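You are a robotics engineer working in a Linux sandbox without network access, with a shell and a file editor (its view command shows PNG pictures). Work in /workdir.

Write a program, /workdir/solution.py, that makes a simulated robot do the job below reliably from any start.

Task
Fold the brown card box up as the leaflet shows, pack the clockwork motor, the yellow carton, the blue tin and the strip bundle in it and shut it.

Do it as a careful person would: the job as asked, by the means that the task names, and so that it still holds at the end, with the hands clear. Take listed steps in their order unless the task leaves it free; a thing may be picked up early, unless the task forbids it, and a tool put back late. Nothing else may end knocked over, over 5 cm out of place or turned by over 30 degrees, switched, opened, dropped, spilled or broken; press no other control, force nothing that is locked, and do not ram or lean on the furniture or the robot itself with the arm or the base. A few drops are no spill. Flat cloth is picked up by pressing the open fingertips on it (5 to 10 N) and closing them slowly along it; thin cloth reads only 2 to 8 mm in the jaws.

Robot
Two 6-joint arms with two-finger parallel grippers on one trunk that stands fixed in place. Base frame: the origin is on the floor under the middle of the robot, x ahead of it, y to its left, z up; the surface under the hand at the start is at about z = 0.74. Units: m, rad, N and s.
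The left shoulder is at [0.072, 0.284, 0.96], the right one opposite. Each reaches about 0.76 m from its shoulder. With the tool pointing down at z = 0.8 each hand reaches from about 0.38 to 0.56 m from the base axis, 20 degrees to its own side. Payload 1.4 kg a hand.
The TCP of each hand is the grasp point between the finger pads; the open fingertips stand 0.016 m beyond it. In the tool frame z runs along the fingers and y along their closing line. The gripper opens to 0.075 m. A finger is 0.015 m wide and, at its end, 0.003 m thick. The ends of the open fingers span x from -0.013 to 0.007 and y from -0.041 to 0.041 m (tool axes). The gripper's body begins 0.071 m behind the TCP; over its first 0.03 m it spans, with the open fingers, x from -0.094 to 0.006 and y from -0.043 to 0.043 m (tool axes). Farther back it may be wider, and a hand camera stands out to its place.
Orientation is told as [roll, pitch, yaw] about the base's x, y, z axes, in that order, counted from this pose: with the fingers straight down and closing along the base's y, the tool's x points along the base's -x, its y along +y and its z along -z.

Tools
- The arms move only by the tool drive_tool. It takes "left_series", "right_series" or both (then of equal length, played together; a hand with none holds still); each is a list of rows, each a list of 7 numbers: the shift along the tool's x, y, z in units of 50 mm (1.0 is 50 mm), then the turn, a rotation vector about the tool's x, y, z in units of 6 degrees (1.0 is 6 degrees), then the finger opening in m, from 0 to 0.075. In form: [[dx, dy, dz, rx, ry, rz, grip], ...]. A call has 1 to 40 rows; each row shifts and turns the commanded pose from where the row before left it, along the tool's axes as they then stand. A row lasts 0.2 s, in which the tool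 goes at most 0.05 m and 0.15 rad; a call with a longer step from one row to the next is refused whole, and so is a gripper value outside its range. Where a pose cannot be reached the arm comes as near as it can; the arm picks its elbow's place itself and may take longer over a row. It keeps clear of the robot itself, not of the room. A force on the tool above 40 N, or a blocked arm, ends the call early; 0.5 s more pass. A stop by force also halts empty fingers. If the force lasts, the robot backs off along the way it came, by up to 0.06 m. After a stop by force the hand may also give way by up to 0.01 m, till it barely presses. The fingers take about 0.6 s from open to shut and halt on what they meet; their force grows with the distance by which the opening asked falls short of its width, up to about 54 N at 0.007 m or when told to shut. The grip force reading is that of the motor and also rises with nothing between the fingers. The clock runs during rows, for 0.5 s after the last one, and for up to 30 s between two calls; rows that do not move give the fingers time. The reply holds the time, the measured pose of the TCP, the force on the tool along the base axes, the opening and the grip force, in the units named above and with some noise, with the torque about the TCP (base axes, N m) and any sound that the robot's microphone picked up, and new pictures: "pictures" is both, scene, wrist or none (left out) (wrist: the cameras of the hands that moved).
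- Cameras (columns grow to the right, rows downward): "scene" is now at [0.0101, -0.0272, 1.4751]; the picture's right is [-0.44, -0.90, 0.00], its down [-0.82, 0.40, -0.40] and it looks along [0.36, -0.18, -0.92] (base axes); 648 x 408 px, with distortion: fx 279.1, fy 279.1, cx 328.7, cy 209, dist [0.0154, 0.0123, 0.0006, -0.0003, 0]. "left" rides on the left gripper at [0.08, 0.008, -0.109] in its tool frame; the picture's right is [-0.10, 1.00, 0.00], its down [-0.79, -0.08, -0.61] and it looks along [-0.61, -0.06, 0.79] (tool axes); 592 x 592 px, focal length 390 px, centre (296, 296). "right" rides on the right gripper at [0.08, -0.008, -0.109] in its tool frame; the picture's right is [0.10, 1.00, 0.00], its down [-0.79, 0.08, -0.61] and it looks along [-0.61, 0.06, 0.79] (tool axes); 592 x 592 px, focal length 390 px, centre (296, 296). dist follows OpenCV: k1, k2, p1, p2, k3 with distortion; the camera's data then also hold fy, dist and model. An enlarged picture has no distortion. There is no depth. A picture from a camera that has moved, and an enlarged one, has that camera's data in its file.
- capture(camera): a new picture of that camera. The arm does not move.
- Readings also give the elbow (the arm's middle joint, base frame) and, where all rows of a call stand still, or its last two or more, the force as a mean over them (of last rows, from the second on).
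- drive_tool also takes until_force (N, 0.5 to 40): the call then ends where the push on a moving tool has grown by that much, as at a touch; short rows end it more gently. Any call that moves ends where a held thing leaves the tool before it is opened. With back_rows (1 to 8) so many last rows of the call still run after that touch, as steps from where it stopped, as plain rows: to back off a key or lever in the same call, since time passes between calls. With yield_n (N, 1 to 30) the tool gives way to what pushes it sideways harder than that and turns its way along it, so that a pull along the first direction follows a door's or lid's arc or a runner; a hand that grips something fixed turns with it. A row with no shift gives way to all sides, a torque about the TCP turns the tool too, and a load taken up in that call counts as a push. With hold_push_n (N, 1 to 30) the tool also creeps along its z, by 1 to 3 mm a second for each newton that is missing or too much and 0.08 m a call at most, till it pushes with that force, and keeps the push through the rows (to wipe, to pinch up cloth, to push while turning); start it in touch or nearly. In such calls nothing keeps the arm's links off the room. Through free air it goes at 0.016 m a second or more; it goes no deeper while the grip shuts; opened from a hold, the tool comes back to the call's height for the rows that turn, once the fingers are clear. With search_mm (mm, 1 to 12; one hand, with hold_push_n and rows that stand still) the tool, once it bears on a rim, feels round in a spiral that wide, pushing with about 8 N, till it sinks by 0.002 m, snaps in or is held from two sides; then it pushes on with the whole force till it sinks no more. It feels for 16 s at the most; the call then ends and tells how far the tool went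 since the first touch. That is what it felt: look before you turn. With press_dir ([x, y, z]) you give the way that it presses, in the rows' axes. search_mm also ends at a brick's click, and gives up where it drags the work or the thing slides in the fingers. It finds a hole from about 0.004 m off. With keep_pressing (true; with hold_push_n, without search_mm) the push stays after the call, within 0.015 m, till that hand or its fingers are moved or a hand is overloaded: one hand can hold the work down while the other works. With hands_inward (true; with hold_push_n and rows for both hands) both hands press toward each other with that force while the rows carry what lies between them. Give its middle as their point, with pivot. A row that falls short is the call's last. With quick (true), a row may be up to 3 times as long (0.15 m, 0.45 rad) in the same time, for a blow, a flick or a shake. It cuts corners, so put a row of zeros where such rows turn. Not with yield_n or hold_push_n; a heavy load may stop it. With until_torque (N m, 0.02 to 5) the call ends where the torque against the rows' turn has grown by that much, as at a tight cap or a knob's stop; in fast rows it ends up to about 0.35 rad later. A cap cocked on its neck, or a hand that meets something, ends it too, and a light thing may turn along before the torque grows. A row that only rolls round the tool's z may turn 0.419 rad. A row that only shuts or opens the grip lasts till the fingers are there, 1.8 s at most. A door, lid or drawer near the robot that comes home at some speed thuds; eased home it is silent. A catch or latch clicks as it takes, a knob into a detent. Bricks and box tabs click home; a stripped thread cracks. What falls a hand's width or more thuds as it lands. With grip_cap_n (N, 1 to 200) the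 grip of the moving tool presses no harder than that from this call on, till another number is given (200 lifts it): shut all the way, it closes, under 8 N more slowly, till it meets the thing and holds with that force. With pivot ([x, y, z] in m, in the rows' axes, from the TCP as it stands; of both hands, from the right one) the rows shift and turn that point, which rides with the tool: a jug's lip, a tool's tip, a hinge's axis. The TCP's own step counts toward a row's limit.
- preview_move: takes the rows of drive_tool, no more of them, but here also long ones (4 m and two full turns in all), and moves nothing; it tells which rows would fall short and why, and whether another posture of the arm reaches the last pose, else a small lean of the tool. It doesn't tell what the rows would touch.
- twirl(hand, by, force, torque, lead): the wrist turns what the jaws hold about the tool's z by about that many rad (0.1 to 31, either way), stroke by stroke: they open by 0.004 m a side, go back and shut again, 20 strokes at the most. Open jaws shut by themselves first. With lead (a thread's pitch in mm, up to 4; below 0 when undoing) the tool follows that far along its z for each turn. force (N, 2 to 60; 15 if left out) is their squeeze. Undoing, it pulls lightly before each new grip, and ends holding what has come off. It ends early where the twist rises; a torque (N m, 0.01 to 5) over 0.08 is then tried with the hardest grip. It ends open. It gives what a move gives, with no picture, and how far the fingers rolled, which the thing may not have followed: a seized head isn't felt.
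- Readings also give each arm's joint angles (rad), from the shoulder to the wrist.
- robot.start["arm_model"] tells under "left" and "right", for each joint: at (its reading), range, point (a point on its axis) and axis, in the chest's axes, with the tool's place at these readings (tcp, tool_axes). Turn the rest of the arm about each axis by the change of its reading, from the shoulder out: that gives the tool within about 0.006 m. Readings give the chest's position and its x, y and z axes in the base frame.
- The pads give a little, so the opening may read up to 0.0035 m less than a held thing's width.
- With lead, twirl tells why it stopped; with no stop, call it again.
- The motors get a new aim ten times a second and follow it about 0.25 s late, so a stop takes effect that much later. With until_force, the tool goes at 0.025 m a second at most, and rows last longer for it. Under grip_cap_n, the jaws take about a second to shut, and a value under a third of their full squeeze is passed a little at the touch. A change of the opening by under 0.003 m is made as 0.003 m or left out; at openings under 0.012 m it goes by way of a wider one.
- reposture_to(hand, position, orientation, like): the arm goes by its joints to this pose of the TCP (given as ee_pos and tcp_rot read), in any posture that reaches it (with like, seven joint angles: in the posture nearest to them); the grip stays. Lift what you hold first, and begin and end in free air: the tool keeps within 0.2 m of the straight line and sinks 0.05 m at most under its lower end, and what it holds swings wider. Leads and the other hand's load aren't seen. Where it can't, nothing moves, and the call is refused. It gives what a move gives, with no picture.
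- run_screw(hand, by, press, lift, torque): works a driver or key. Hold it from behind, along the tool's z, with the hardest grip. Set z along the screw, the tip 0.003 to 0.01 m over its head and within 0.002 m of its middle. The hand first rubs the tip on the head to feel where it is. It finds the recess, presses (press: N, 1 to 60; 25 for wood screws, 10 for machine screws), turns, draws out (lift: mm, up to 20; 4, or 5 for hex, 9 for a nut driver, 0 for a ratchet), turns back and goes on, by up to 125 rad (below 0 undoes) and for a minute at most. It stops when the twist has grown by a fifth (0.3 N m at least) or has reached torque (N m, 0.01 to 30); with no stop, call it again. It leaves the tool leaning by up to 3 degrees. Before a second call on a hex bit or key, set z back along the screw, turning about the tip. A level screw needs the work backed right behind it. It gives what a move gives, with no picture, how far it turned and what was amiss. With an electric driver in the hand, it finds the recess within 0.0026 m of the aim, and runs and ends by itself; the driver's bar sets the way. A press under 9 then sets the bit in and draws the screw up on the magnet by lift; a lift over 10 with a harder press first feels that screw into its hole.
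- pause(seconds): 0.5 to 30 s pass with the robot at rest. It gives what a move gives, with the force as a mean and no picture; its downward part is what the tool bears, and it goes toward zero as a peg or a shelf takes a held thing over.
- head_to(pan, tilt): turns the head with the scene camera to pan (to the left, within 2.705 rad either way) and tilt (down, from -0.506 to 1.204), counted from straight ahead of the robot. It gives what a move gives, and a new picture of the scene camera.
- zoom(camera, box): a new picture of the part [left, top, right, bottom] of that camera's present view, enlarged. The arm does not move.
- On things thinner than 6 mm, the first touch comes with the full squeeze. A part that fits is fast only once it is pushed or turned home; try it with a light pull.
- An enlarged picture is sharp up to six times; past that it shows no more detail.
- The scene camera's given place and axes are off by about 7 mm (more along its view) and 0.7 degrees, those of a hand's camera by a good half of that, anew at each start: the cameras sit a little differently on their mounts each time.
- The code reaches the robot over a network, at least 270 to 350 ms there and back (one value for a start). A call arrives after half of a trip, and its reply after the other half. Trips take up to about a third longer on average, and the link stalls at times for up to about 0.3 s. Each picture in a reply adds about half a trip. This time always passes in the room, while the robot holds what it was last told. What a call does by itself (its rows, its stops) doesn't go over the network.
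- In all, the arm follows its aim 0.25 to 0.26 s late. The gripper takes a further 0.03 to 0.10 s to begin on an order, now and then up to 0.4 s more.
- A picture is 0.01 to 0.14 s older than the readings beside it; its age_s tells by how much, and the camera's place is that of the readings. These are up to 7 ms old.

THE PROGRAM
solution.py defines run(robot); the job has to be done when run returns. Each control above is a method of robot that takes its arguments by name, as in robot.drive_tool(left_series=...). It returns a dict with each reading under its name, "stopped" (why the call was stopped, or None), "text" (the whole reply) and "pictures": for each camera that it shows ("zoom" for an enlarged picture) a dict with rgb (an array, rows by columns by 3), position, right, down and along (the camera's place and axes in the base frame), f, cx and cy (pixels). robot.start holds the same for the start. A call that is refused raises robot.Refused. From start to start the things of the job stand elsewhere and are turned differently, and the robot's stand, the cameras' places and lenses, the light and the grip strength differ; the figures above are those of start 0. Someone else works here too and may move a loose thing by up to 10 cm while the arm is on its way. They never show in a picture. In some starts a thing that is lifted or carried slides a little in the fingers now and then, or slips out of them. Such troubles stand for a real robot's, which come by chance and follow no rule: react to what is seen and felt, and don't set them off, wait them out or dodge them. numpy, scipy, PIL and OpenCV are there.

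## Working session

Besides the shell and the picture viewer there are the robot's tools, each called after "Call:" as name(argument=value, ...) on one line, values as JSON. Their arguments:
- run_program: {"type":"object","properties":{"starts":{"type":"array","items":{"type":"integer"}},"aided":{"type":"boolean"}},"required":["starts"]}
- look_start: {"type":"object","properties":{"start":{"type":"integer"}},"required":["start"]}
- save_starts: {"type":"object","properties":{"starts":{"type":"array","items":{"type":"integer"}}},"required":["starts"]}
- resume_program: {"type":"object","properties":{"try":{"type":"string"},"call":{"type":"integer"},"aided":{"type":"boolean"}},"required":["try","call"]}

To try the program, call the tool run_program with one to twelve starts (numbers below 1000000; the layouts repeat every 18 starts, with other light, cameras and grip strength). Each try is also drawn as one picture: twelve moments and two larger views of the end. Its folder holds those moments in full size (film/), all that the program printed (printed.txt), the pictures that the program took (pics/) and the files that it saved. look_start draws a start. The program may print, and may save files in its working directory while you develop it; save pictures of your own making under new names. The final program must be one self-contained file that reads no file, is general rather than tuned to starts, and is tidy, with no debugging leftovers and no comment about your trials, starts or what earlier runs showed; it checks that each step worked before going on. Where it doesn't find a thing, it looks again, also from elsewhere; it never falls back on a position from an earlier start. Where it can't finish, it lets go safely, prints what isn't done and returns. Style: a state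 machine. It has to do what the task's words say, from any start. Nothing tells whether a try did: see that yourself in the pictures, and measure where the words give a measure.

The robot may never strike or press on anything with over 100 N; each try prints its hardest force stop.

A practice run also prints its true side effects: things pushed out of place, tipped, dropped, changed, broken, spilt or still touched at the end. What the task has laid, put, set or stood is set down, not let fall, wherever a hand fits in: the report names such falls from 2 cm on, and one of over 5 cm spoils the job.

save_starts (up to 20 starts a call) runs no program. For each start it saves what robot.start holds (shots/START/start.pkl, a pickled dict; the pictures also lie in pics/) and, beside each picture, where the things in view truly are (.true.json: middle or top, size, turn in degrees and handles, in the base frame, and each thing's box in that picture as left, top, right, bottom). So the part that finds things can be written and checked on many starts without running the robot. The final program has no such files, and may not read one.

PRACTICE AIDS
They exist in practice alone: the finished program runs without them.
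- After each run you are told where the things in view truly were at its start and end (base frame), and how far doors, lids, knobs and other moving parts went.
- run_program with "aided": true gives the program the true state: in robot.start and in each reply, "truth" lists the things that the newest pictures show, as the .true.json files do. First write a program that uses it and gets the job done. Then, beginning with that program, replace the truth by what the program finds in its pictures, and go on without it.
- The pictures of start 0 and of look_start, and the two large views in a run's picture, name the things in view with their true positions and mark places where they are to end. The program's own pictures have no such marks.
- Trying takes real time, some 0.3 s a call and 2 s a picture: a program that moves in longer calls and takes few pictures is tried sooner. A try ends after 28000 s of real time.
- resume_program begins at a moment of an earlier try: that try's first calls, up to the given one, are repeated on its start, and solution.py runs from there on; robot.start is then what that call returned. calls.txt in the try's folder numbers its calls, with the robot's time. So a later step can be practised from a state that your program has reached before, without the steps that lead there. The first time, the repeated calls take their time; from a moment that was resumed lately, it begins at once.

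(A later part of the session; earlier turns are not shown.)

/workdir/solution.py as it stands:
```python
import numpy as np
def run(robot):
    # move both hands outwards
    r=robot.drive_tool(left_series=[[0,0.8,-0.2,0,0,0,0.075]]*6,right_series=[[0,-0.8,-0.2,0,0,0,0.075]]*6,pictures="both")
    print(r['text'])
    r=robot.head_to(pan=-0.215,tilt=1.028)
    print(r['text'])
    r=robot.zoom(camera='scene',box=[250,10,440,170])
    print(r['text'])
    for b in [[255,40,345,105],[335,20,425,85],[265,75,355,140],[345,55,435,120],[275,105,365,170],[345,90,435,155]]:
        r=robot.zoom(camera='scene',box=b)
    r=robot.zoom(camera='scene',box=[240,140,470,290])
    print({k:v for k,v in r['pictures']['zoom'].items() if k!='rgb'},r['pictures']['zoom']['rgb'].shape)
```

View /workdir/pics/a.png

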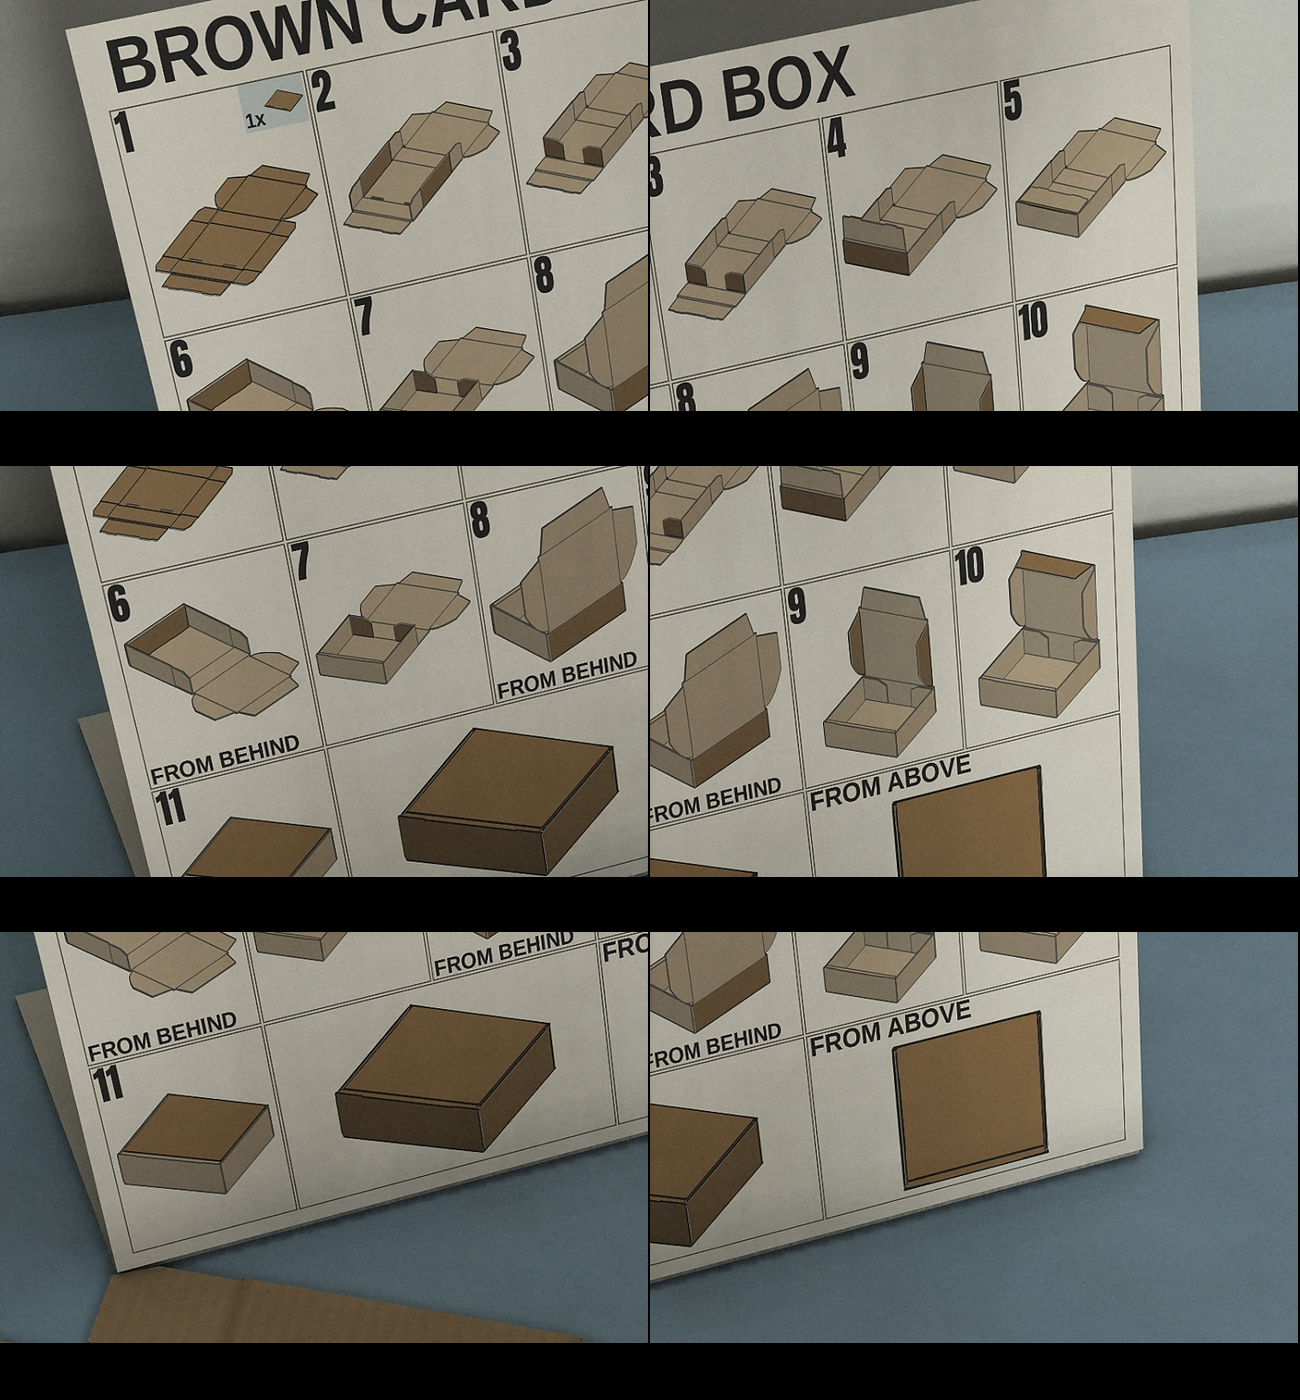

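View /workdir/runs/002_start3/pics/010_zoom.png

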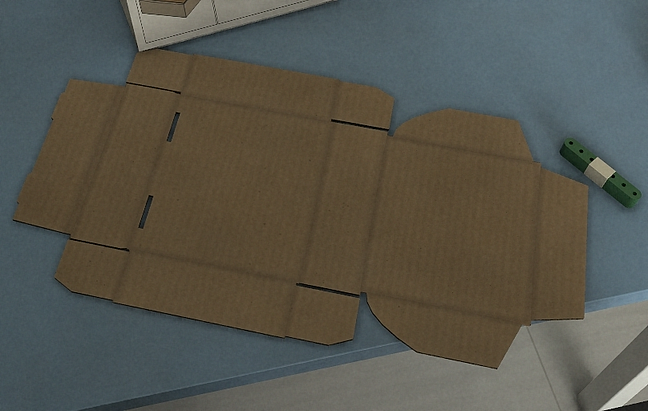

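```bash
cd /workdir; cat > geo.py <<'EOF'
import json,pickle,numpy as np
acc={}
for s in range(18):
    T={}
    for c in ['scene','left','right']:
        for t in json.load(open(f'shots/{s}/pics/000_{c}.true.json'))['things']:
            T[t['name']]=t
    b=T['brown card box']; c=np.array(b['centre']); 
    # refine yaw
    a=np.radians(b['yaw'])
    if 'brown card box lid' in T:
        d=np.array(T['brown card box lid']['centre'])-c; a=np.arctan2(d[1],d[0])-np.pi/2
    R=np.array([[np.cos(a),-np.sin(a),0],[np.sin(a),np.cos(a),0],[0,0,1]])
    for n,t in T.items():
        if n.startswith('brown'):
            for k in ['centre','pivot','top']:
                if k in t: acc.setdefault((n,k),[]).append(R.T@(np.array(t[k])-c))
            if 'handles' in t: acc.setdefault((n,'handle'),[]).append(R.T@(np.array(t['handles'][0])-c))
            if 'axis' in t: acc.setdefault((n,'axis'),[]).append(R.T@(np.array(t['axis']))/1000)
for k in sorted(acc):
    v=np.array(acc[k])*1000
    print(k,len(v),v.mean(0).round(1),v.std(0).round(1))
EOF
python3 geo.py
```

```text
('brown card box', 'centre') 18 [0. 0. 0.] [0. 0. 0.]
('brown card box back wall', 'axis') 17 [1. 0. 0.] [0. 0. 0.]
('brown card box back wall', 'centre') 17 [1.000e-01 1.093e+02 0.000e+00] [0.5 0.4 0. ]
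('brown card box back wall', 'pivot') 17 [-0.  81.6  0. ] [0.3 0.4 0. ]
('brown card box front wall', 'axis') 15 [-1. -0.  0.] [0. 0. 0.]
('brown card box front wall', 'centre') 15 [ 1.000e-01 -1.091e+02  0.000e+00] [0.5 0.4 0. ]
('brown card box front wall', 'pivot') 15 [  0.1 -81.5   0. ] [0.6 0.4 0. ]
('brown card box inner wall', 'axis') 15 [-1. -0.  0.] [0. 0. 0.]
('brown card box inner wall', 'centre') 15 [   0.2 -170.5    0. ] [0.8 0.4 0. ]
('brown card box inner wall', 'handle') 15 [  -0.  -189.8    0. ] [0.7 0.4 0. ]
('brown card box inner wall', 'pivot') 15 [ 1.000e-01 -1.433e+02  0.000e+00] [0.8 0.3 0. ]
('brown card box inside', 'top') 18 [0.1 1.7 2. ] [0.5 0.5 0. ]
('brown card box left back ear', 'axis') 5 [ 1. -0.  0.] [0. 0. 0.]
('brown card box left back ear', 'centre') 5 [-119.   107.9    0. ] [0.5 0.2 0. ]
('brown card box left back ear', 'handle') 5 [-108.4  130.5    0. ] [0.2 0.5 0. ]
('brown card box left back ear', 'pivot') 5 [-119.6   78.3    0. ] [0.2 0.2 0. ]
('brown card box left front ear', 'axis') 7 [-1. -0.  0.] [0. 0. 0.]
('brown card box left front ear', 'centre') 7 [-118.8 -107.8    0. ] [0.6 0.5 0. ]
('brown card box left front ear', 'handle') 7 [-107.7 -130.3    0. ] [0.8 0.4 0. ]
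('brown card box left front ear', 'pivot') 7 [-119.4  -78.6    0. ] [0.5 0.4 0. ]
('brown card box left lid wing', 'axis') 9 [0. 1. 0.] [0. 0. 0.]
('brown card box left lid wing', 'centre') 9 [-107.9  216.9    0. ] [0.4 0.4 0. ]
('brown card box left lid wing', 'handle') 9 [-125.7  229.9    0. ] [0.4 0.4 0. ]
('brown card box left lid wing', 'pivot') 9 [-86.8 213.4   0. ] [0.4 0.5 0. ]
('brown card box left side', 'axis') 6 [-0.  1.  0.] [0. 0. 0.]
('brown card box left side', 'centre') 6 [-119.    -0.2    0. ] [0.3 0.5 0. ]
('brown card box left side', 'pivot') 6 [-91.4   0.1   0. ] [0.3 0.6 0. ]
('brown card box lid', 'axis') 16 [ 1. -0.  0.] [0. 0. 0.]
('brown card box lid', 'centre') 16 [  0.  213.4   0. ] [0.  0.4 0. ]
('brown card box lid', 'pivot') 16 [  0.2 136.7   0. ] [0.3 0.3 0. ]
('brown card box lid flap', 'axis') 14 [ 1. -0.  0.] [0. 0. 0.]
('brown card box lid flap', 'centre') 14 [3.000e-01 3.126e+02 0.000e+00] [0.5 0.4 0. ]
('brown card box lid flap', 'handle') 14 [3.000e-01 3.286e+02 0.000e+00] [0.5 0.5 0. ]
('brown card box lid flap', 'pivot') 14 [  0.3 289.7   0. ] [0.4 0.5 0. ]
('brown card box right back ear', 'axis') 16 [1. 0. 0.] [0. 0. 0.]
('brown card box right back ear', 'centre') 16 [119.  107.6   0. ] [0.2 0.7 0. ]
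('brown card box right back ear', 'handle') 16 [114.7 130.2   0. ] [0.4 0.6 0. ]
('brown card box right back ear', 'pivot') 16 [119.8  78.2   0. ] [0.4 0.6 0. ]
('brown card box right front ear', 'axis') 15 [-1. -0.  0.] [0. 0. 0.]
('brown card box right front ear', 'centre') 15 [ 119.  -107.6    0. ] [0.7 0.6 0. ]
('brown card box right front ear', 'handle') 15 [ 114.6 -130.2    0. ] [0.7 0.7 0. ]
('brown card box right front ear', 'pivot') 15 [119.6 -78.2   0. ] [0.6 0.6 0. ]
('brown card box right lid wing', 'axis') 16 [ 0. -1.  0.] [0. 0. 0.]
('brown card box right lid wing', 'centre') 16 [108.2 216.9   0. ] [0.5 0.5 0. ]
('brown card box right lid wing', 'handle') 16 [126.  229.8   0. ] [0.7 0.6 0. ]
('brown card box right lid wing', 'pivot') 16 [ 87.  213.4   0. ] [0.6 0.6 0. ]
('brown card box right side', 'axis') 17 [ 0. -1.  0.] [0. 0. 0.]
('brown card box right side', 'centre') 17 [119.3  -0.    0. ] [0.4 0.6 0. ]
('brown card box right side', 'pivot') 17 [91.5 -0.   0. ] [0.4 0.5 0. ]
('brown card box wall top', 'axis') 15 [-1. -0.  0.] [0. 0. 0.]
('brown card box wall top', 'centre') 15 [ 1.000e-01 -1.402e+02  0.000e+00] [0.7 0.4 0. ]
('brown card box wall top', 'pivot') 15 [ 1.000e-01 -1.367e+02  0.000e+00] [0.7 0.4 0. ]
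```

View /workdir/pics/m1.png

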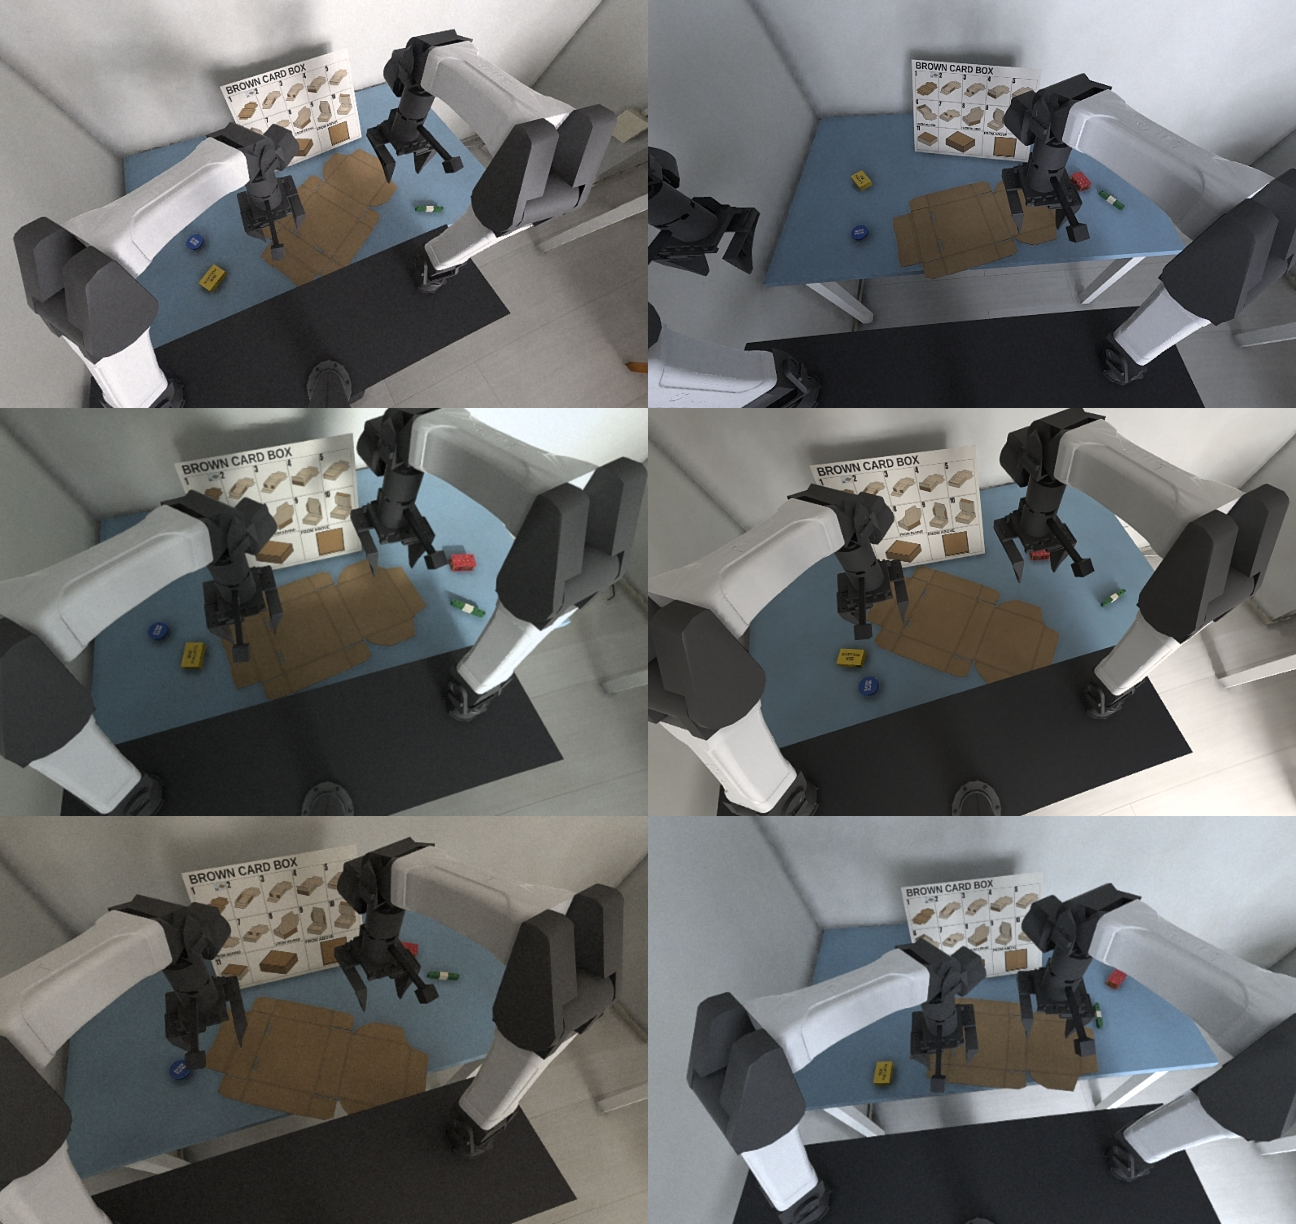

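View /workdir/pics/m2.png

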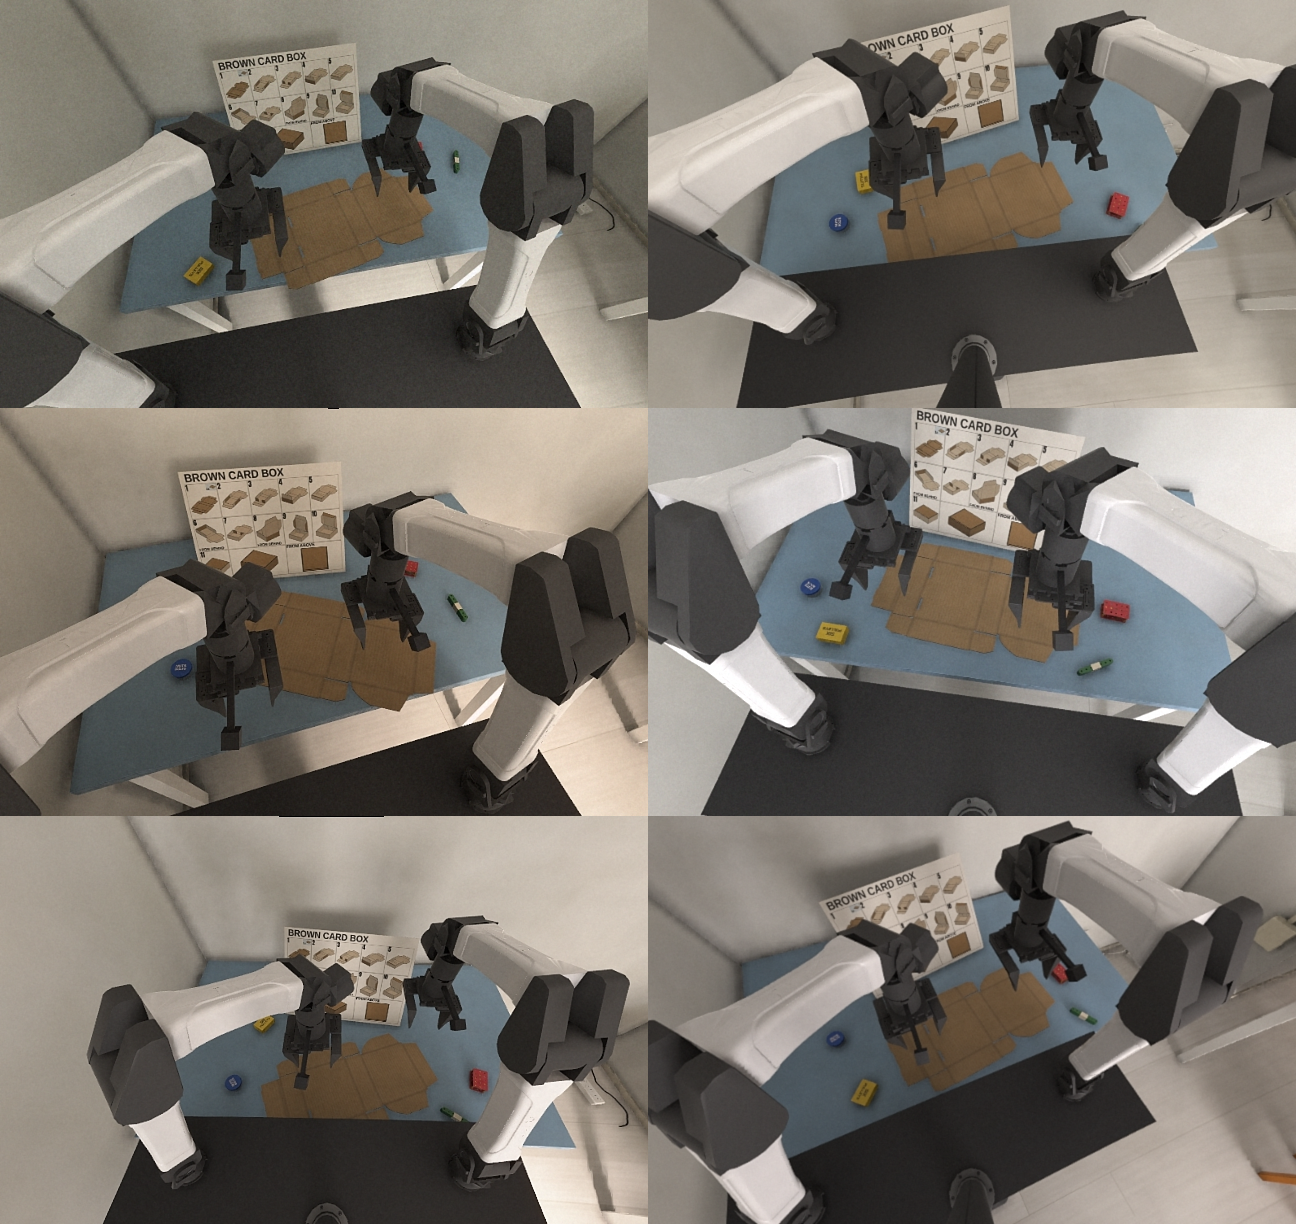

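```bash
mkdir -p /workdir/src; cd /workdir
cat > src/kin.py <<'EOF'
import numpy as np
from scipy.spatial.transform import Rotation as Rot

SIDE = {'left': 1.0, 'right': -1.0}
UPPER, FORE, FORE_BEND, WRIST, HAND = 0.264, 0.2522, 0.2402, 0.0739, 0.1665
Q_LOW = np.array([-2.583, -1.535, 0.035, -1.535, 0.035, -2.059])
Q_HIGH = np.array([3.019, 2.059, 3.054, 1.535, 3.106, 2.059])
DOWN = np.diag([-1.0, 1.0, -1.0])


def rot(axis, angle):
    axis = np.asarray(axis, float)
    return Rot.from_rotvec(axis / np.linalg.norm(axis) * angle).as_matrix()


def unit(v):
    v = np.asarray(v, float)
    return v / np.linalg.norm(v)


def fk(hand, q):
    s = SIDE[hand]
    az = -s * q[0]
    r = np.array([np.cos(az), np.sin(az), 0.0])
    n = np.array([-np.sin(az), np.cos(az), 0.0])
    up = np.array([0, 0, 1.0])
    d = lambda a: r * np.sin(a) + up * np.cos(a)
    sh = np.array([0.06, 0.3 * s, 0.96]) + 0.02 * r
    el = sh + UPPER * d(q[1])
    w4 = el + FORE * d(q[1] + q[2] - FORE_BEND)
    z0 = d(q[1] + q[2] + q[3])
    w5 = w4 + WRIST * z0
    x0 = np.cross(n, z0)
    R = np.column_stack([x0, n, z0])
    R = R @ rot([1, 0, 0], -s * (q[4] - np.pi / 2)) @ rot([0, 0, 1], -s * q[5])
    return w5 + HAND * R[:, 2], R, (sh, el, w4, w5)


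def ik(hand, p, R):
    """Joint angles for a tool pose, and the smallest margin to a joint's end (below 0: out of reach)."""
    s = SIDE[hand]
    z = R[:, 2]
    w5 = p - HAND * z - np.array([0.06, 0.3 * s, 0.96])
    az = np.arctan2(w5[1], w5[0])
    r = np.array([np.cos(az), np.sin(az), 0.0])
    n = np.array([-np.sin(az), np.cos(az), 0.0])
    pitch = np.arctan2(z @ r, z[2]) % (2 * np.pi)
    side = np.arcsin(np.clip(-(z @ n), -1, 1))
    z0 = r * np.sin(pitch) + np.array([0, 0, np.cos(pitch)])
    M = (np.column_stack([np.cross(n, z0), n, z0]) @ rot([1, 0, 0], side)).T @ R
    roll = np.arctan2(M[1, 0], M[0, 0])
    a = w5 @ r - 0.02 - WRIST * np.sin(pitch)
    b = w5[2] - WRIST * np.cos(pitch)
    c = (a * a + b * b - UPPER ** 2 - FORE ** 2) / (2 * UPPER * FORE)
    bend = np.arccos(np.clip(c, -1, 1))
    q2 = np.arctan2(a, b) - np.arctan2(FORE * np.sin(bend), UPPER + FORE * np.cos(bend))
    q = np.array([-s * az, q2, bend + FORE_BEND, pitch - q2 - bend - FORE_BEND, np.pi / 2 - s * side, -s * roll])
    margin = min((q - Q_LOW).min(), (Q_HIGH - q).min(), bend - 0.1 if c < 1 else -0.1 - (c - 1))
    return q, margin
EOF
cat > t.py <<'EOF'
import sys,pickle; sys.path.insert(0,'src')
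from kin import *
for s in [0,3,7]:
    d=pickle.load(open(f'shots/{s}/start.pkl','rb'))
    for h in ['left','right']:
        m=d['arm_model'][h]; q=np.delete(m['at'],2)
        p,R,_=fk(h,q)
        print(h,(p-np.array(m['tcp'])-[0,0,.96]).round(4),Rot.from_matrix(R.T@np.array(m['tool_axes']).T).as_rotvec().round(4),Rot.from_matrix(R.T@np.array(m['tool_axes'])).as_rotvec().round(4),(ik(h,p,R)[0]-q).round(4))
        # generic check by axis turning
        dq=np.array([.2,.3,0,-.2,-.4,.5,.6]); P=np.array(m['tcp']);RR=np.array(m['tool_axes']).T
        for j in range(6,-1,-1):
            if j==2: continue
            A=rot(m['axis'][j],dq[j]); P=A@(P-m['point'][j])+m['point'][j]; RR=A@RR
        p,R,_=fk(h,q+np.delete(dq,2)); print('   ',(p-P-[0,0,.96]).round(4),Rot.from_matrix(R.T@RR).as_rotvec().round(4),(ik(h,p,R)[0]-q-np.delete(dq,2)).round(4))
EOF
python3 t.py
```

```text
left [ 0.044  -0.0001 -0.0003] [-0.0001 -0.      0.0001] [-0.0001 -0.0096  0.0001] [ 0. -0.  0. -0.  0.  0.]
    [0.0332 0.0203 0.0207] [ 0.     -0.0001  0.0001] [ 0.  0.  0. -0. -0.  0.]
right [ 0.044   0.0002 -0.    ] [-0.      0.     -0.0001] [-0.      0.0059 -0.0001] [ 0. -0. -0. -0.  0.  0.]
    [ 0.0362 -0.015   0.0202] [ 0.0001  0.     -0.0001] [ 0.  0.  0. -0.  0.  0.]
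left [ 0.0439 -0.0001 -0.0001] [-0.0001 -0.0001  0.    ] [-0.0001 -0.0037  0.    ] [-0.  0.  0.  0.  0. -0.]
    [0.0327 0.0195 0.0221] [-0.     -0.0001  0.0001] [ 0. -0.  0.  0.  0. -0.]
right [ 0.0439 -0.0001 -0.0006] [0.0001 0.     0.0001] [ 0.     -0.0248  0.0001] [ 0. -0.  0. -0.  0.  0.]
    [ 0.0335 -0.0163  0.0234] [ 0.0001 -0.      0.0001] [-0.  0.  0. -0. -0. -0.]
left [ 0.0439 -0.      0.0001] [-0.0001  0.     -0.    ] [-0.0001  0.0046  0.    ] [ 0. -0.  0. -0.  0.  0.]
    [0.038  0.0158 0.0155] [-0.0001  0.      0.    ] [-0.  0.  0. -0. -0. -0.]
right [ 0.044   0.     -0.0001] [-0.0001 -0.0001  0.    ] [-0.0001  0.0011  0.    ] [-0. -0.  0. -0.  0.  0.]
    [ 0.0326 -0.0174  0.024 ] [-0.0001  0.      0.0001] [-0. -0.  0. -0.  0.  0.]
```

```bash
cd /workdir; python3 - <<'EOF'
s=open('src/kin.py').read()
s=s.replace("return w5 + HAND * R[:, 2], R,","return w5 + HAND * R[:, 2] + OFFSET * R[:, 0], R,")
s=s.replace("w5 = p - HAND * z - np","w5 = p - HAND * z - OFFSET * R[:, 0] - np")
s=s.replace("UPPER, FORE, FORE_BEND, WRIST, HAND = 0.264, 0.2522, 0.2402, 0.0739, 0.1665","UPPER, FORE, FORE_BEND, WRIST, HAND, OFFSET = 0.264, 0.2522, 0.2402, 0.0739, 0.1665, 0.044")
open('src/kin.py','w').write(s)
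EOF
python3 t.py | head -4
cat > src/dev.py <<'EOF'
def pose_of(r, hand):
    rpy = r[hand + '_tcp_rot']
    return np.array(r[hand + '_ee_pos'], float), Rot.from_euler('xyz', rpy).as_matrix() @ DOWN


def rpy_of(R):
    return Rot.from_matrix(R @ DOWN.T).as_euler('xyz')


class Arms:
    def __init__(self, robot):
        self.robot = robot
        self.r = robot.start
        self.cmd = {h: pose_of(self.r, h) for h in SIDE}
        self.grip = {h: self.r[h + '_opening'] for h in SIDE}

    def rows(self, hand, poses, grips):
        p, R = self.cmd[hand]
        out = []
        for (p1, R1), g in zip(poses, grips):
            out.append([*(R.T @ (p1 - p) / 0.05), *(Rot.from_matrix(R.T @ R1).as_rotvec() / np.radians(6)), float(np.clip(g, 0, 0.075))])
            p, R = p1, R1
        return [[float(x) for x in row] for row in out]

    def go(self, goals, step=0.03, turn=0.12, extra=0, show=True, **kw):
        """goals: hand -> list of (p, R, grip)"""
        n = max(len(v) for v in goals.values())
        seq = {h: [] for h in goals}
        cur = {h: (*self.cmd[h], self.grip[h]) for h in goals}
        for k in range(n):
            nxt = {}
            for h, v in goals.items():
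                p, R, g = v[min(k, len(v) - 1)]
                nxt[h] = (cur[h][0] if p is None else np.array(p, float), cur[h][1] if R is None else R, cur[h][2] if g is None else g)
            m = max(1, *[int(np.ceil(max(np.linalg.norm(nxt[h][0] - cur[h][0]) / step, Rot.from_matrix(cur[h][1].T @ nxt[h][1]).magnitude() / turn))) for h in goals])
            for h in goals:
                rv = Rot.from_matrix(cur[h][1].T @ nxt[h][1]).as_rotvec()
                for i in range(1, m + 1):
                    t = i / m
                    seq[h].append((cur[h][0] * (1 - t) + nxt[h][0] * t, cur[h][1] @ Rot.from_rotvec(rv * t).as_matrix(), cur[h][2] * (1 - t) + nxt[h][2] * t))
            cur = nxt
        for h in goals:
            seq[h] += [seq[h][-1]] * extra
        N = len(next(iter(seq.values())))
        for a in range(0, N, 40):
            args = {}
            for h in goals:
                part = seq[h][a:a + 40]
                args[h + '_series'] = self.rows(h, [(x[0], x[1]) for x in part], [x[2] for x in part])
                self.cmd[h] = part[-1][:2]
                self.grip[h] = part[-1][2]
            k2 = dict(kw)
            if a + 40 < N:
                k2.pop('pictures', None)
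            self.r = self.robot.drive_tool(**args, **k2)
            if self.r['stopped']:
                break
        if show:
            self.show(goals)
        return self.r

    def show(self, hands):
        r = self.r
        for h in hands:
            p, R = pose_of(r, h)
            print('t', r['t'], h, 'p', p.round(4), 'err', ((p - self.cmd[h][0]) * 1000).round(1), np.degrees(Rot.from_matrix(R @ self.cmd[h][1].T).as_rotvec()).round(1), 'F', r[h + '_ft_force'], 'open', r[h + '_opening'], r[h + '_grasp_force'], r['stopped'] or '')
        for line in r['text'].split('\n'):
            if not any(line.startswith(k) for k in ['t:', 'left_', 'right_', 'chest', 'head pan']):
                print('   #', line[:230])


def tool(yaw=0.0, pitch=0.0, roll=0.0):
    return Rot.from_euler('xyz', np.radians([roll, pitch, yaw])).as_matrix() @ DOWN
EOF
cat > mk.sh <<'EOF'
#!/bin/bash
cat "$@" > /workdir/solution.py
python3 -m py_compile /workdir/solution.py
EOF
chmod +x mk.sh
cat > e1.py <<'EOF'

def look(robot, P, half):
    c = robot.capture(camera='scene')['pictures']['scene'] if not hasattr(look,'c') else look.c
    look.c = c
    d = np.array(P) - c['position']
    u = c['cx'] + c['f'] * (d @ c['right']) / (d @ c['along']); v = c['cy'] + c['f'] * (d @ c['down']) / (d @ c['along'])
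    w = c['f'] * half / (d @ c['along'])
    return robot.zoom(camera='scene', box=[int(u - w*1.57), int(v - w), int(u + w*1.57), int(v + w)])

def run(robot):
    A = Arms(robot)
    print(robot.start['truth'][0] if isinstance(robot.start['truth'],list) else robot.start['truth'].keys())
    A.go({'left': [([0.35, 0.3, 0.9], tool(), None)], 'right': [([0.35, -0.3, 0.9], tool(), None)]})
    A.go({'left': [(None,None,None)], 'right': [(None,None,None)]})
    A.go({'left': [(None,None,None)], 'right': [(None,None,None)]})
    # left hand points to the right, seen from the side
    Z=np.array([0,-1.,0])
    for X,g in [([-1.,0,0],0.075),([0,0,1.],0.075),([0,0,1.],0.0)]:
        X=np.array(X); R=np.column_stack([X,np.cross(Z,X),Z])
        print(ik('left',np.array([0.33,-0.0,0.95]),R))
        A.go({'left': [([0.33,-0.0,0.95],R,g)]},extra=3)
        r=look(robot,[0.35,0.09,0.95],0.1)
        r=look(robot,[0.35,0.03,0.95],0.055)
    A.go({'left': [([0.35,0.2,0.9],tool(),0)]})
    A.go({'left': [([0.30,0.22,0.80],tool(),0)]},pictures='wrist')
    A.go({'left': [([0.30,0.22,0.72],tool(),0)]},until_force=6)
    A.go({'left': [(None,None,None)]},extra=2)
    A.go({'left': [(A.cmd['left'][0]+[0,0,0.005],None,None)]},extra=2)
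    A.go({'left': [(A.cmd['left'][0]+[0,0,0.005],None,None)]},extra=2)
    A.go({'left': [(A.cmd['left'][0]+[0,0,0.005],None,None)]},extra=2)
    A.go({'left': [(A.cmd['left'][0]+[0,0,0.005],None,None)]},extra=2)
    A.go({'left': [(A.cmd['left'][0]+[0,0,0.02],None,None)]},extra=2)
EOF
./mk.sh src/kin.py src/dev.py e1.py
```

```text
left [ 0.      0.     -0.0001] [-0.0001 -0.      0.0001] [-0.0001 -0.0096  0.0001] [ 0. -0.  0. -0.  0.  0.]
    [ 0.0001  0.     -0.0001] [ 0.     -0.0001  0.0001] [ 0. -0.  0. -0. -0.  0.]
right [ 0.      0.     -0.0001] [-0.      0.     -0.0001] [-0.      0.0059 -0.0001] [ 0. -0. -0. -0.  0.  0.]
    [ 0.0001 -0.0001 -0.0001] [ 0.0001  0.     -0.0001] [-0.  0.  0. -0.  0.  0.]
```

Call:
run_program(starts=[8], aided=true)

```text
start 8: the program ran to its end; ended at 36 s after 22 calls; force stops 0; side effects: none; picture: runs/003_start8/film.png
truly, at the start (base frame, m): brown card box middle [0.35, -0.035, 0.741], turned -172.0 degrees; clockwork motor middle [0.425, -0.527, 0.751], turned 76.0 degrees; brown card box inside top [0.35, -0.037, 0.743], turned -172.0 degrees; yellow carton middle [0.348, 0.237, 0.751], turned -16.0 degrees; blue tin middle [0.436, 0.315, 0.751], turned 154.0 degrees; strip bundle middle [0.287, -0.477, 0.748], turned 47.0 degrees; brown card box right front ear middle [0.217, 0.055, 0.741], turned to -0.0 degrees (shut 90.0, open 0.0); brown card box front wall middle [0.335, 0.073, 0.741], turned to -0.0 degrees (shut 90.0, open 0.0); brown card box wall top middle [0.33, 0.104, 0.741], turned to -0.0 degrees (shut 90.0, open 0.0); brown card box inner wall middle [0.326, 0.134, 0.741], turned to -0.0 degrees (shut 90.0, open 0.0); brown card box right side middle [0.231, -0.052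, 0.741], turned to 0.0 degrees (shut 90.0, open 0.0); brown card box right lid wing middle [0.272, -0.265, 0.741], turned to 0.0 degrees (shut 90.0, open 0.0); brown card box lid middle [0.379, -0.247, 0.741], turned to 0.0 degrees (shut 90.0, open 0.0); brown card box back wall middle [0.364, -0.144, 0.741], turned to -0.0 degrees (shut 90.0, open 0.0); brown card box right back ear middle [0.246, -0.158, 0.741], turned to 0.0 degrees (shut 90.0, open 0.0); brown card box left front ear middle [0.453, 0.088, 0.741], turned to -0.0 degrees (shut 90.0, open 0.0)
truly, at the end (base frame, m): brown card box middle [0.35, -0.035, 0.741], turned -172.0 degrees; clockwork motor middle [0.425, -0.527, 0.751], turned 76.0 degrees; brown card box inside top [0.35, -0.037, 0.743], turned -172.0 degrees; yellow carton middle [0.348, 0.237, 0.751], turned -16.0 degrees; blue tin middle [0.436, 0.315, 0.751], turned 154.0 degrees; strip bundle middle [0.287, -0.477, 0.748], turned 47.0 degrees; brown card box left front ear middle [0.453, 0.088, 0.741], turned to -0.0 degrees (shut 90.0, open 0.0); brown card box lid middle [0.379, -0.247, 0.741], turned to 0.0 degrees (shut 90.0, open 0.0); brown card box lid flap middle [0.392, -0.345, 0.741], turned to 0.0 degrees (shut 90.0, open 0.0); brown card box right lid wing middle [0.272, -0.265, 0.741], turned to 0.0 degrees (shut 90.0, open 0.0); brown card box inner wall middle [0.326, 0.134, 0.741], turned to -0.0 degrees (shut 90.0, open 0.0); brown card box wall top middle [0.33, 0.104, 0.741], turned to -0.0 degrees (shut 90.0, open 0.0); brown card box left lid wing middle [0.486, -0.235, 0.741], turned to 0.0 degrees (shut 90.0, open 0.0); brown card box back wall middle [0.364, -0.144, 0.741], turned to -0.0 degrees (shut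 90.0, open 0.0); brown card box front wall middle [0.335, 0.073, 0.741], turned to -0.0 degrees (shut 90.0, open 0.0); brown card box right back ear middle [0.246, -0.158, 0.741], turned to 0.0 degrees (shut 90.0, open 0.0)
truly, parts that move: brown card box right front ear turns from 90 (shut) to 0 (open) degrees: -0 at the start, -0 to -0 on the way, -0 at the end; brown card box front wall turns from 90 (shut) to 0 (open) degrees: -0 at the start, -0 to -0 on the way, -0 at the end; brown card box wall top turns from 90 (shut) to 0 (open) degrees: -0 at the start, -0 to -0 on the way, -0 at the end; brown card box inner wall turns from 90 (shut) to 0 (open) degrees: -0 at the start, -0 to -0 on the way, -0 at the end; brown card box right side turns from 90 (shut) to 0 (open) degrees: 0 at the start, 0 to 0 on the way, 0 at the end; brown card box right lid wing turns from 90 (shut) to 0 (open) degrees: 0 at the start, 0 to 0 on the way, 0 at the end; brown card box lid turns from 90 (shut) to 0 (open) degrees: 0 at the start, 0 to 0 on the way, 0 at the end; brown card box back wall turns from 90 (shut) to 0 (open) degrees: -0 at the start, -0 to -0 on the way, -0 at the end
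open 0.075 0.1 
   # left joints allow a turn about the tool's z of: [2.967, -0.349]
(array([ 0.4591933 ,  0.73233923,  2.52707021, -1.68861312,  0.4591933 ,
       -3.14159265]), np.float64(-1.082592653589793))
t 12.4 left p [0.3313 0.0017 0.9486] err [ 1.3  1.7 -1.4] [  1.5 -58.8  -0.8] F [0.9, -0.2, -1.0] open 0.075 0.1 
   # left hand out of reach, approached as far as the arm can: row 6 (row 6: joint 6 at its end (1 is at the shoulder); short by 0.001 m and 0.122 rad)
   # left joints allow a turn about the tool's z of: [4.014, 0.0]
(array([ 0.4591933 ,  0.73233923,  2.52707021, -1.68861312,  0.4591933 ,
       -3.14159265]), np.float64(-1.082592653589793))
t 15.6 left p [0.3314 0.0016 0.9489] err [ 1.4  1.6 -1.1] [  1.6 -58.7  -0.8] F [-0.8, -0.2, 0.2] open 0.0 44.8 
   # left joints allow a turn about the tool's z of: [4.014, 0.0]
t 21.1 left p [0.3842 0.2005 0.9467] err [34.2  0.5 46.7] [  1.6 -58.1  -0.6] F [0.7, -0.7, 0.0] open 0.0 44.4 
   # left joints allow a turn about the tool's z of: [2.269, -1.745]
t 22.7 left p [0.4422 0.2248 0.8539] err [142.2   4.8  53.9] [  1.6 -58.5  -0.6] F [-1.8, -0.1, 1.1] open 0.0 44.3 
   # left joints allow a turn about the tool's z of: [2.269, -1.92]
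t 26.9 left p [0.5121 0.2259 0.8114] err [212.1   5.9  91.4] [  1.5 -58.4  -0.6] F [-1.3, 0.8, 0.2] open 0.0 44.1 
   # left joints allow a turn about the tool's z of: [2.094, -1.92]
t 28.4 left p [0.512  0.2258 0.8115] err [212.    5.8  91.5] [  1.5 -58.4  -0.6] F [-0.4, 0.1, 0.1] open 0.0 44.1 
   # left joints allow a turn about the tool's z of: [2.094, -1.92]
t 29.8 left p [0.5085 0.2256 0.8105] err [208.5   5.6  85.5] [  1.5 -58.   -0.7] F [0.2, -0.3, -0.9] open 0.0 44.4 
   # left joints allow a turn about the tool's z of: [2.094, -1.92]
t 31.2 left p [0.504  0.2265 0.8139] err [204.    6.5  83.9] [  1.5 -58.1  -0.7] F [0.8, 0.5, -0.1] open 0.0 44.6 
   # left joints allow a turn about the tool's z of: [2.094, -1.92]
t 32.7 left p [0.5004 0.2256 0.8172] err [200.4   5.6  82.2] [  1.6 -58.3  -0.7] F [-0.4, 0.2, -0.7] open 0.0 44.6 
   # left joints allow a turn about the tool's z of: [2.094, -1.92]
t 34.1 left p [0.4965 0.2255 0.8197] err [196.5   5.5  79.7] [  1.7 -58.4  -0.8] F [1.0, -0.1, -1.5] open 0.0 44.8 
   # left joints allow a turn about the tool's z of: [2.094, -1.92]
t 35.5 left p [0.478  0.2247 0.8304] err [178.    4.7  70.4] [  1.6 -58.4  -0.9] F [0.3, -0.6, -1.0] open 0.0 44.0 
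   # left joints allow a turn about the tool's z of: [2.094, -1.92]
```

```bash
cd /workdir; head -20 runs/003_start8/printed.txt | cut -c1-250; ls runs/003_start8/pics | grep png; cat > mont.py <<'EOF'
import sys,glob
from PIL import Image,ImageDraw
# mont.py out cols scale files...
out,cols,sc=sys.argv[1],int(sys.argv[2]),float(sys.argv[3]); fs=sys.argv[4:]
ims=[Image.open(f).convert('RGB') for f in fs]
ims=[i.resize((int(i.width*sc),int(i.height*sc)),Image.LANCZOS) for i in ims]
w=max(i.width for i in ims);h=max(i.height for i in ims)
W=Image.new('RGB',(w*cols,h*((len(ims)+cols-1)//cols)))
for k,(i,f) in enumerate(zip(ims,fs)):
    ImageDraw.Draw(i).text((3,3),f.split('/')[-1][:-4],fill=(255,255,0)); W.paste(i,((k%cols)*w,(k//cols)*h))
W.save(out)
EOF
python3 mont.py pics/a.png 2 1 runs/003_start8/pics/*zoom.png
```

```text
{'name': 'brown card box', 'centre': [0.35, -0.035, 0.741], 'size': [0.183, 0.163, 0.003], 'yaw': -172.0, 'tilt': 0, 'foot_top_z': [0.74, 0.743]}
t 2.5 left p [0.3493 0.3011 0.8992] err [-0.7  1.1 -0.8] [ 0.4 -0.1  0.4] F [-2.3, 0.0, -0.6] open 0.075 0.0 
t 2.5 right p [ 0.3496 -0.3008  0.9023] err [-0.4 -0.8  2.3] [-0.  -0.2 -0.1] F [-0.5, -0.6, 0.6] open 0.075 0.1 
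   # left joints allow a turn about the tool's z of: [2.094, -2.094]
   # right joints allow a turn about the tool's z of: [2.094, -2.094]
t 3.5 left p [0.3491 0.3001 0.8989] err [-0.9  0.1 -1.1] [0.1 0.  0.4] F [-1.3, 0.4, 0.1] open 0.075 0.0 
t 3.5 right p [ 0.3495 -0.3006  0.9024] err [-0.5 -0.6  2.4] [-0.  -0.2 -0.1] F [-0.2, 0.1, 1.0] open 0.075 0.1 
   # left joints allow a turn about the tool's z of: [2.094, -2.094]
   # right joints allow a turn about the tool's z of: [2.094, -2.094]
t 4.6 left p [0.3491 0.3001 0.8989] err [-0.9  0.1 -1.1] [0.1 0.  0.4] F [-0.7, 1.0, -0.5] open 0.075 0.0 
t 4.6 right p [ 0.3495 -0.3006  0.9024] err [-0.5 -0.6  2.4] [-0.  -0.2 -0.1] F [-0.1, 0.2, -0.8] open 0.075 0.1 
   # left joints allow a turn about the tool's z of: [2.094, -2.094]
   # right joints allow a turn about the tool's z of: [2.094, -2.094]
(array([ 0.40200551,  0.5818502 ,  2.38264467, -1.39369854,  0.40200551,
        1.57079633]), np.float64(0.14130145865386967))
t 8.8 left p [0.3311 0.0013 0.9522] err [1.1 1.3 2.2] [-0.1 -0.4  0.5] F [-0.5, 0.5, 0.1] open 0.075 0.1 
   # left joints allow a turn about the tool's z of: [2.967, -0.349]
(array([ 0.4591933 ,  0.73233923,  2.52707021, -1.68861312,  0.4591933 ,
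       -3.14159265]), np.float64(-1.082592653589793))
t 12.4 left p [0.3313 0.0017 0.9486] err [ 1.3  1.7 -1.4] [  1.5 -58.8  -0.8] F [0.9, -0.2, -1.0] open 0.075 0.1 
000_left.png
000_right.png
000_scene.png
006_scene.png
007_zoom.png
008_zoom.png
010_zoom.png
011_zoom.png
014_zoom.png
015_zoom.png
018_left.png
```

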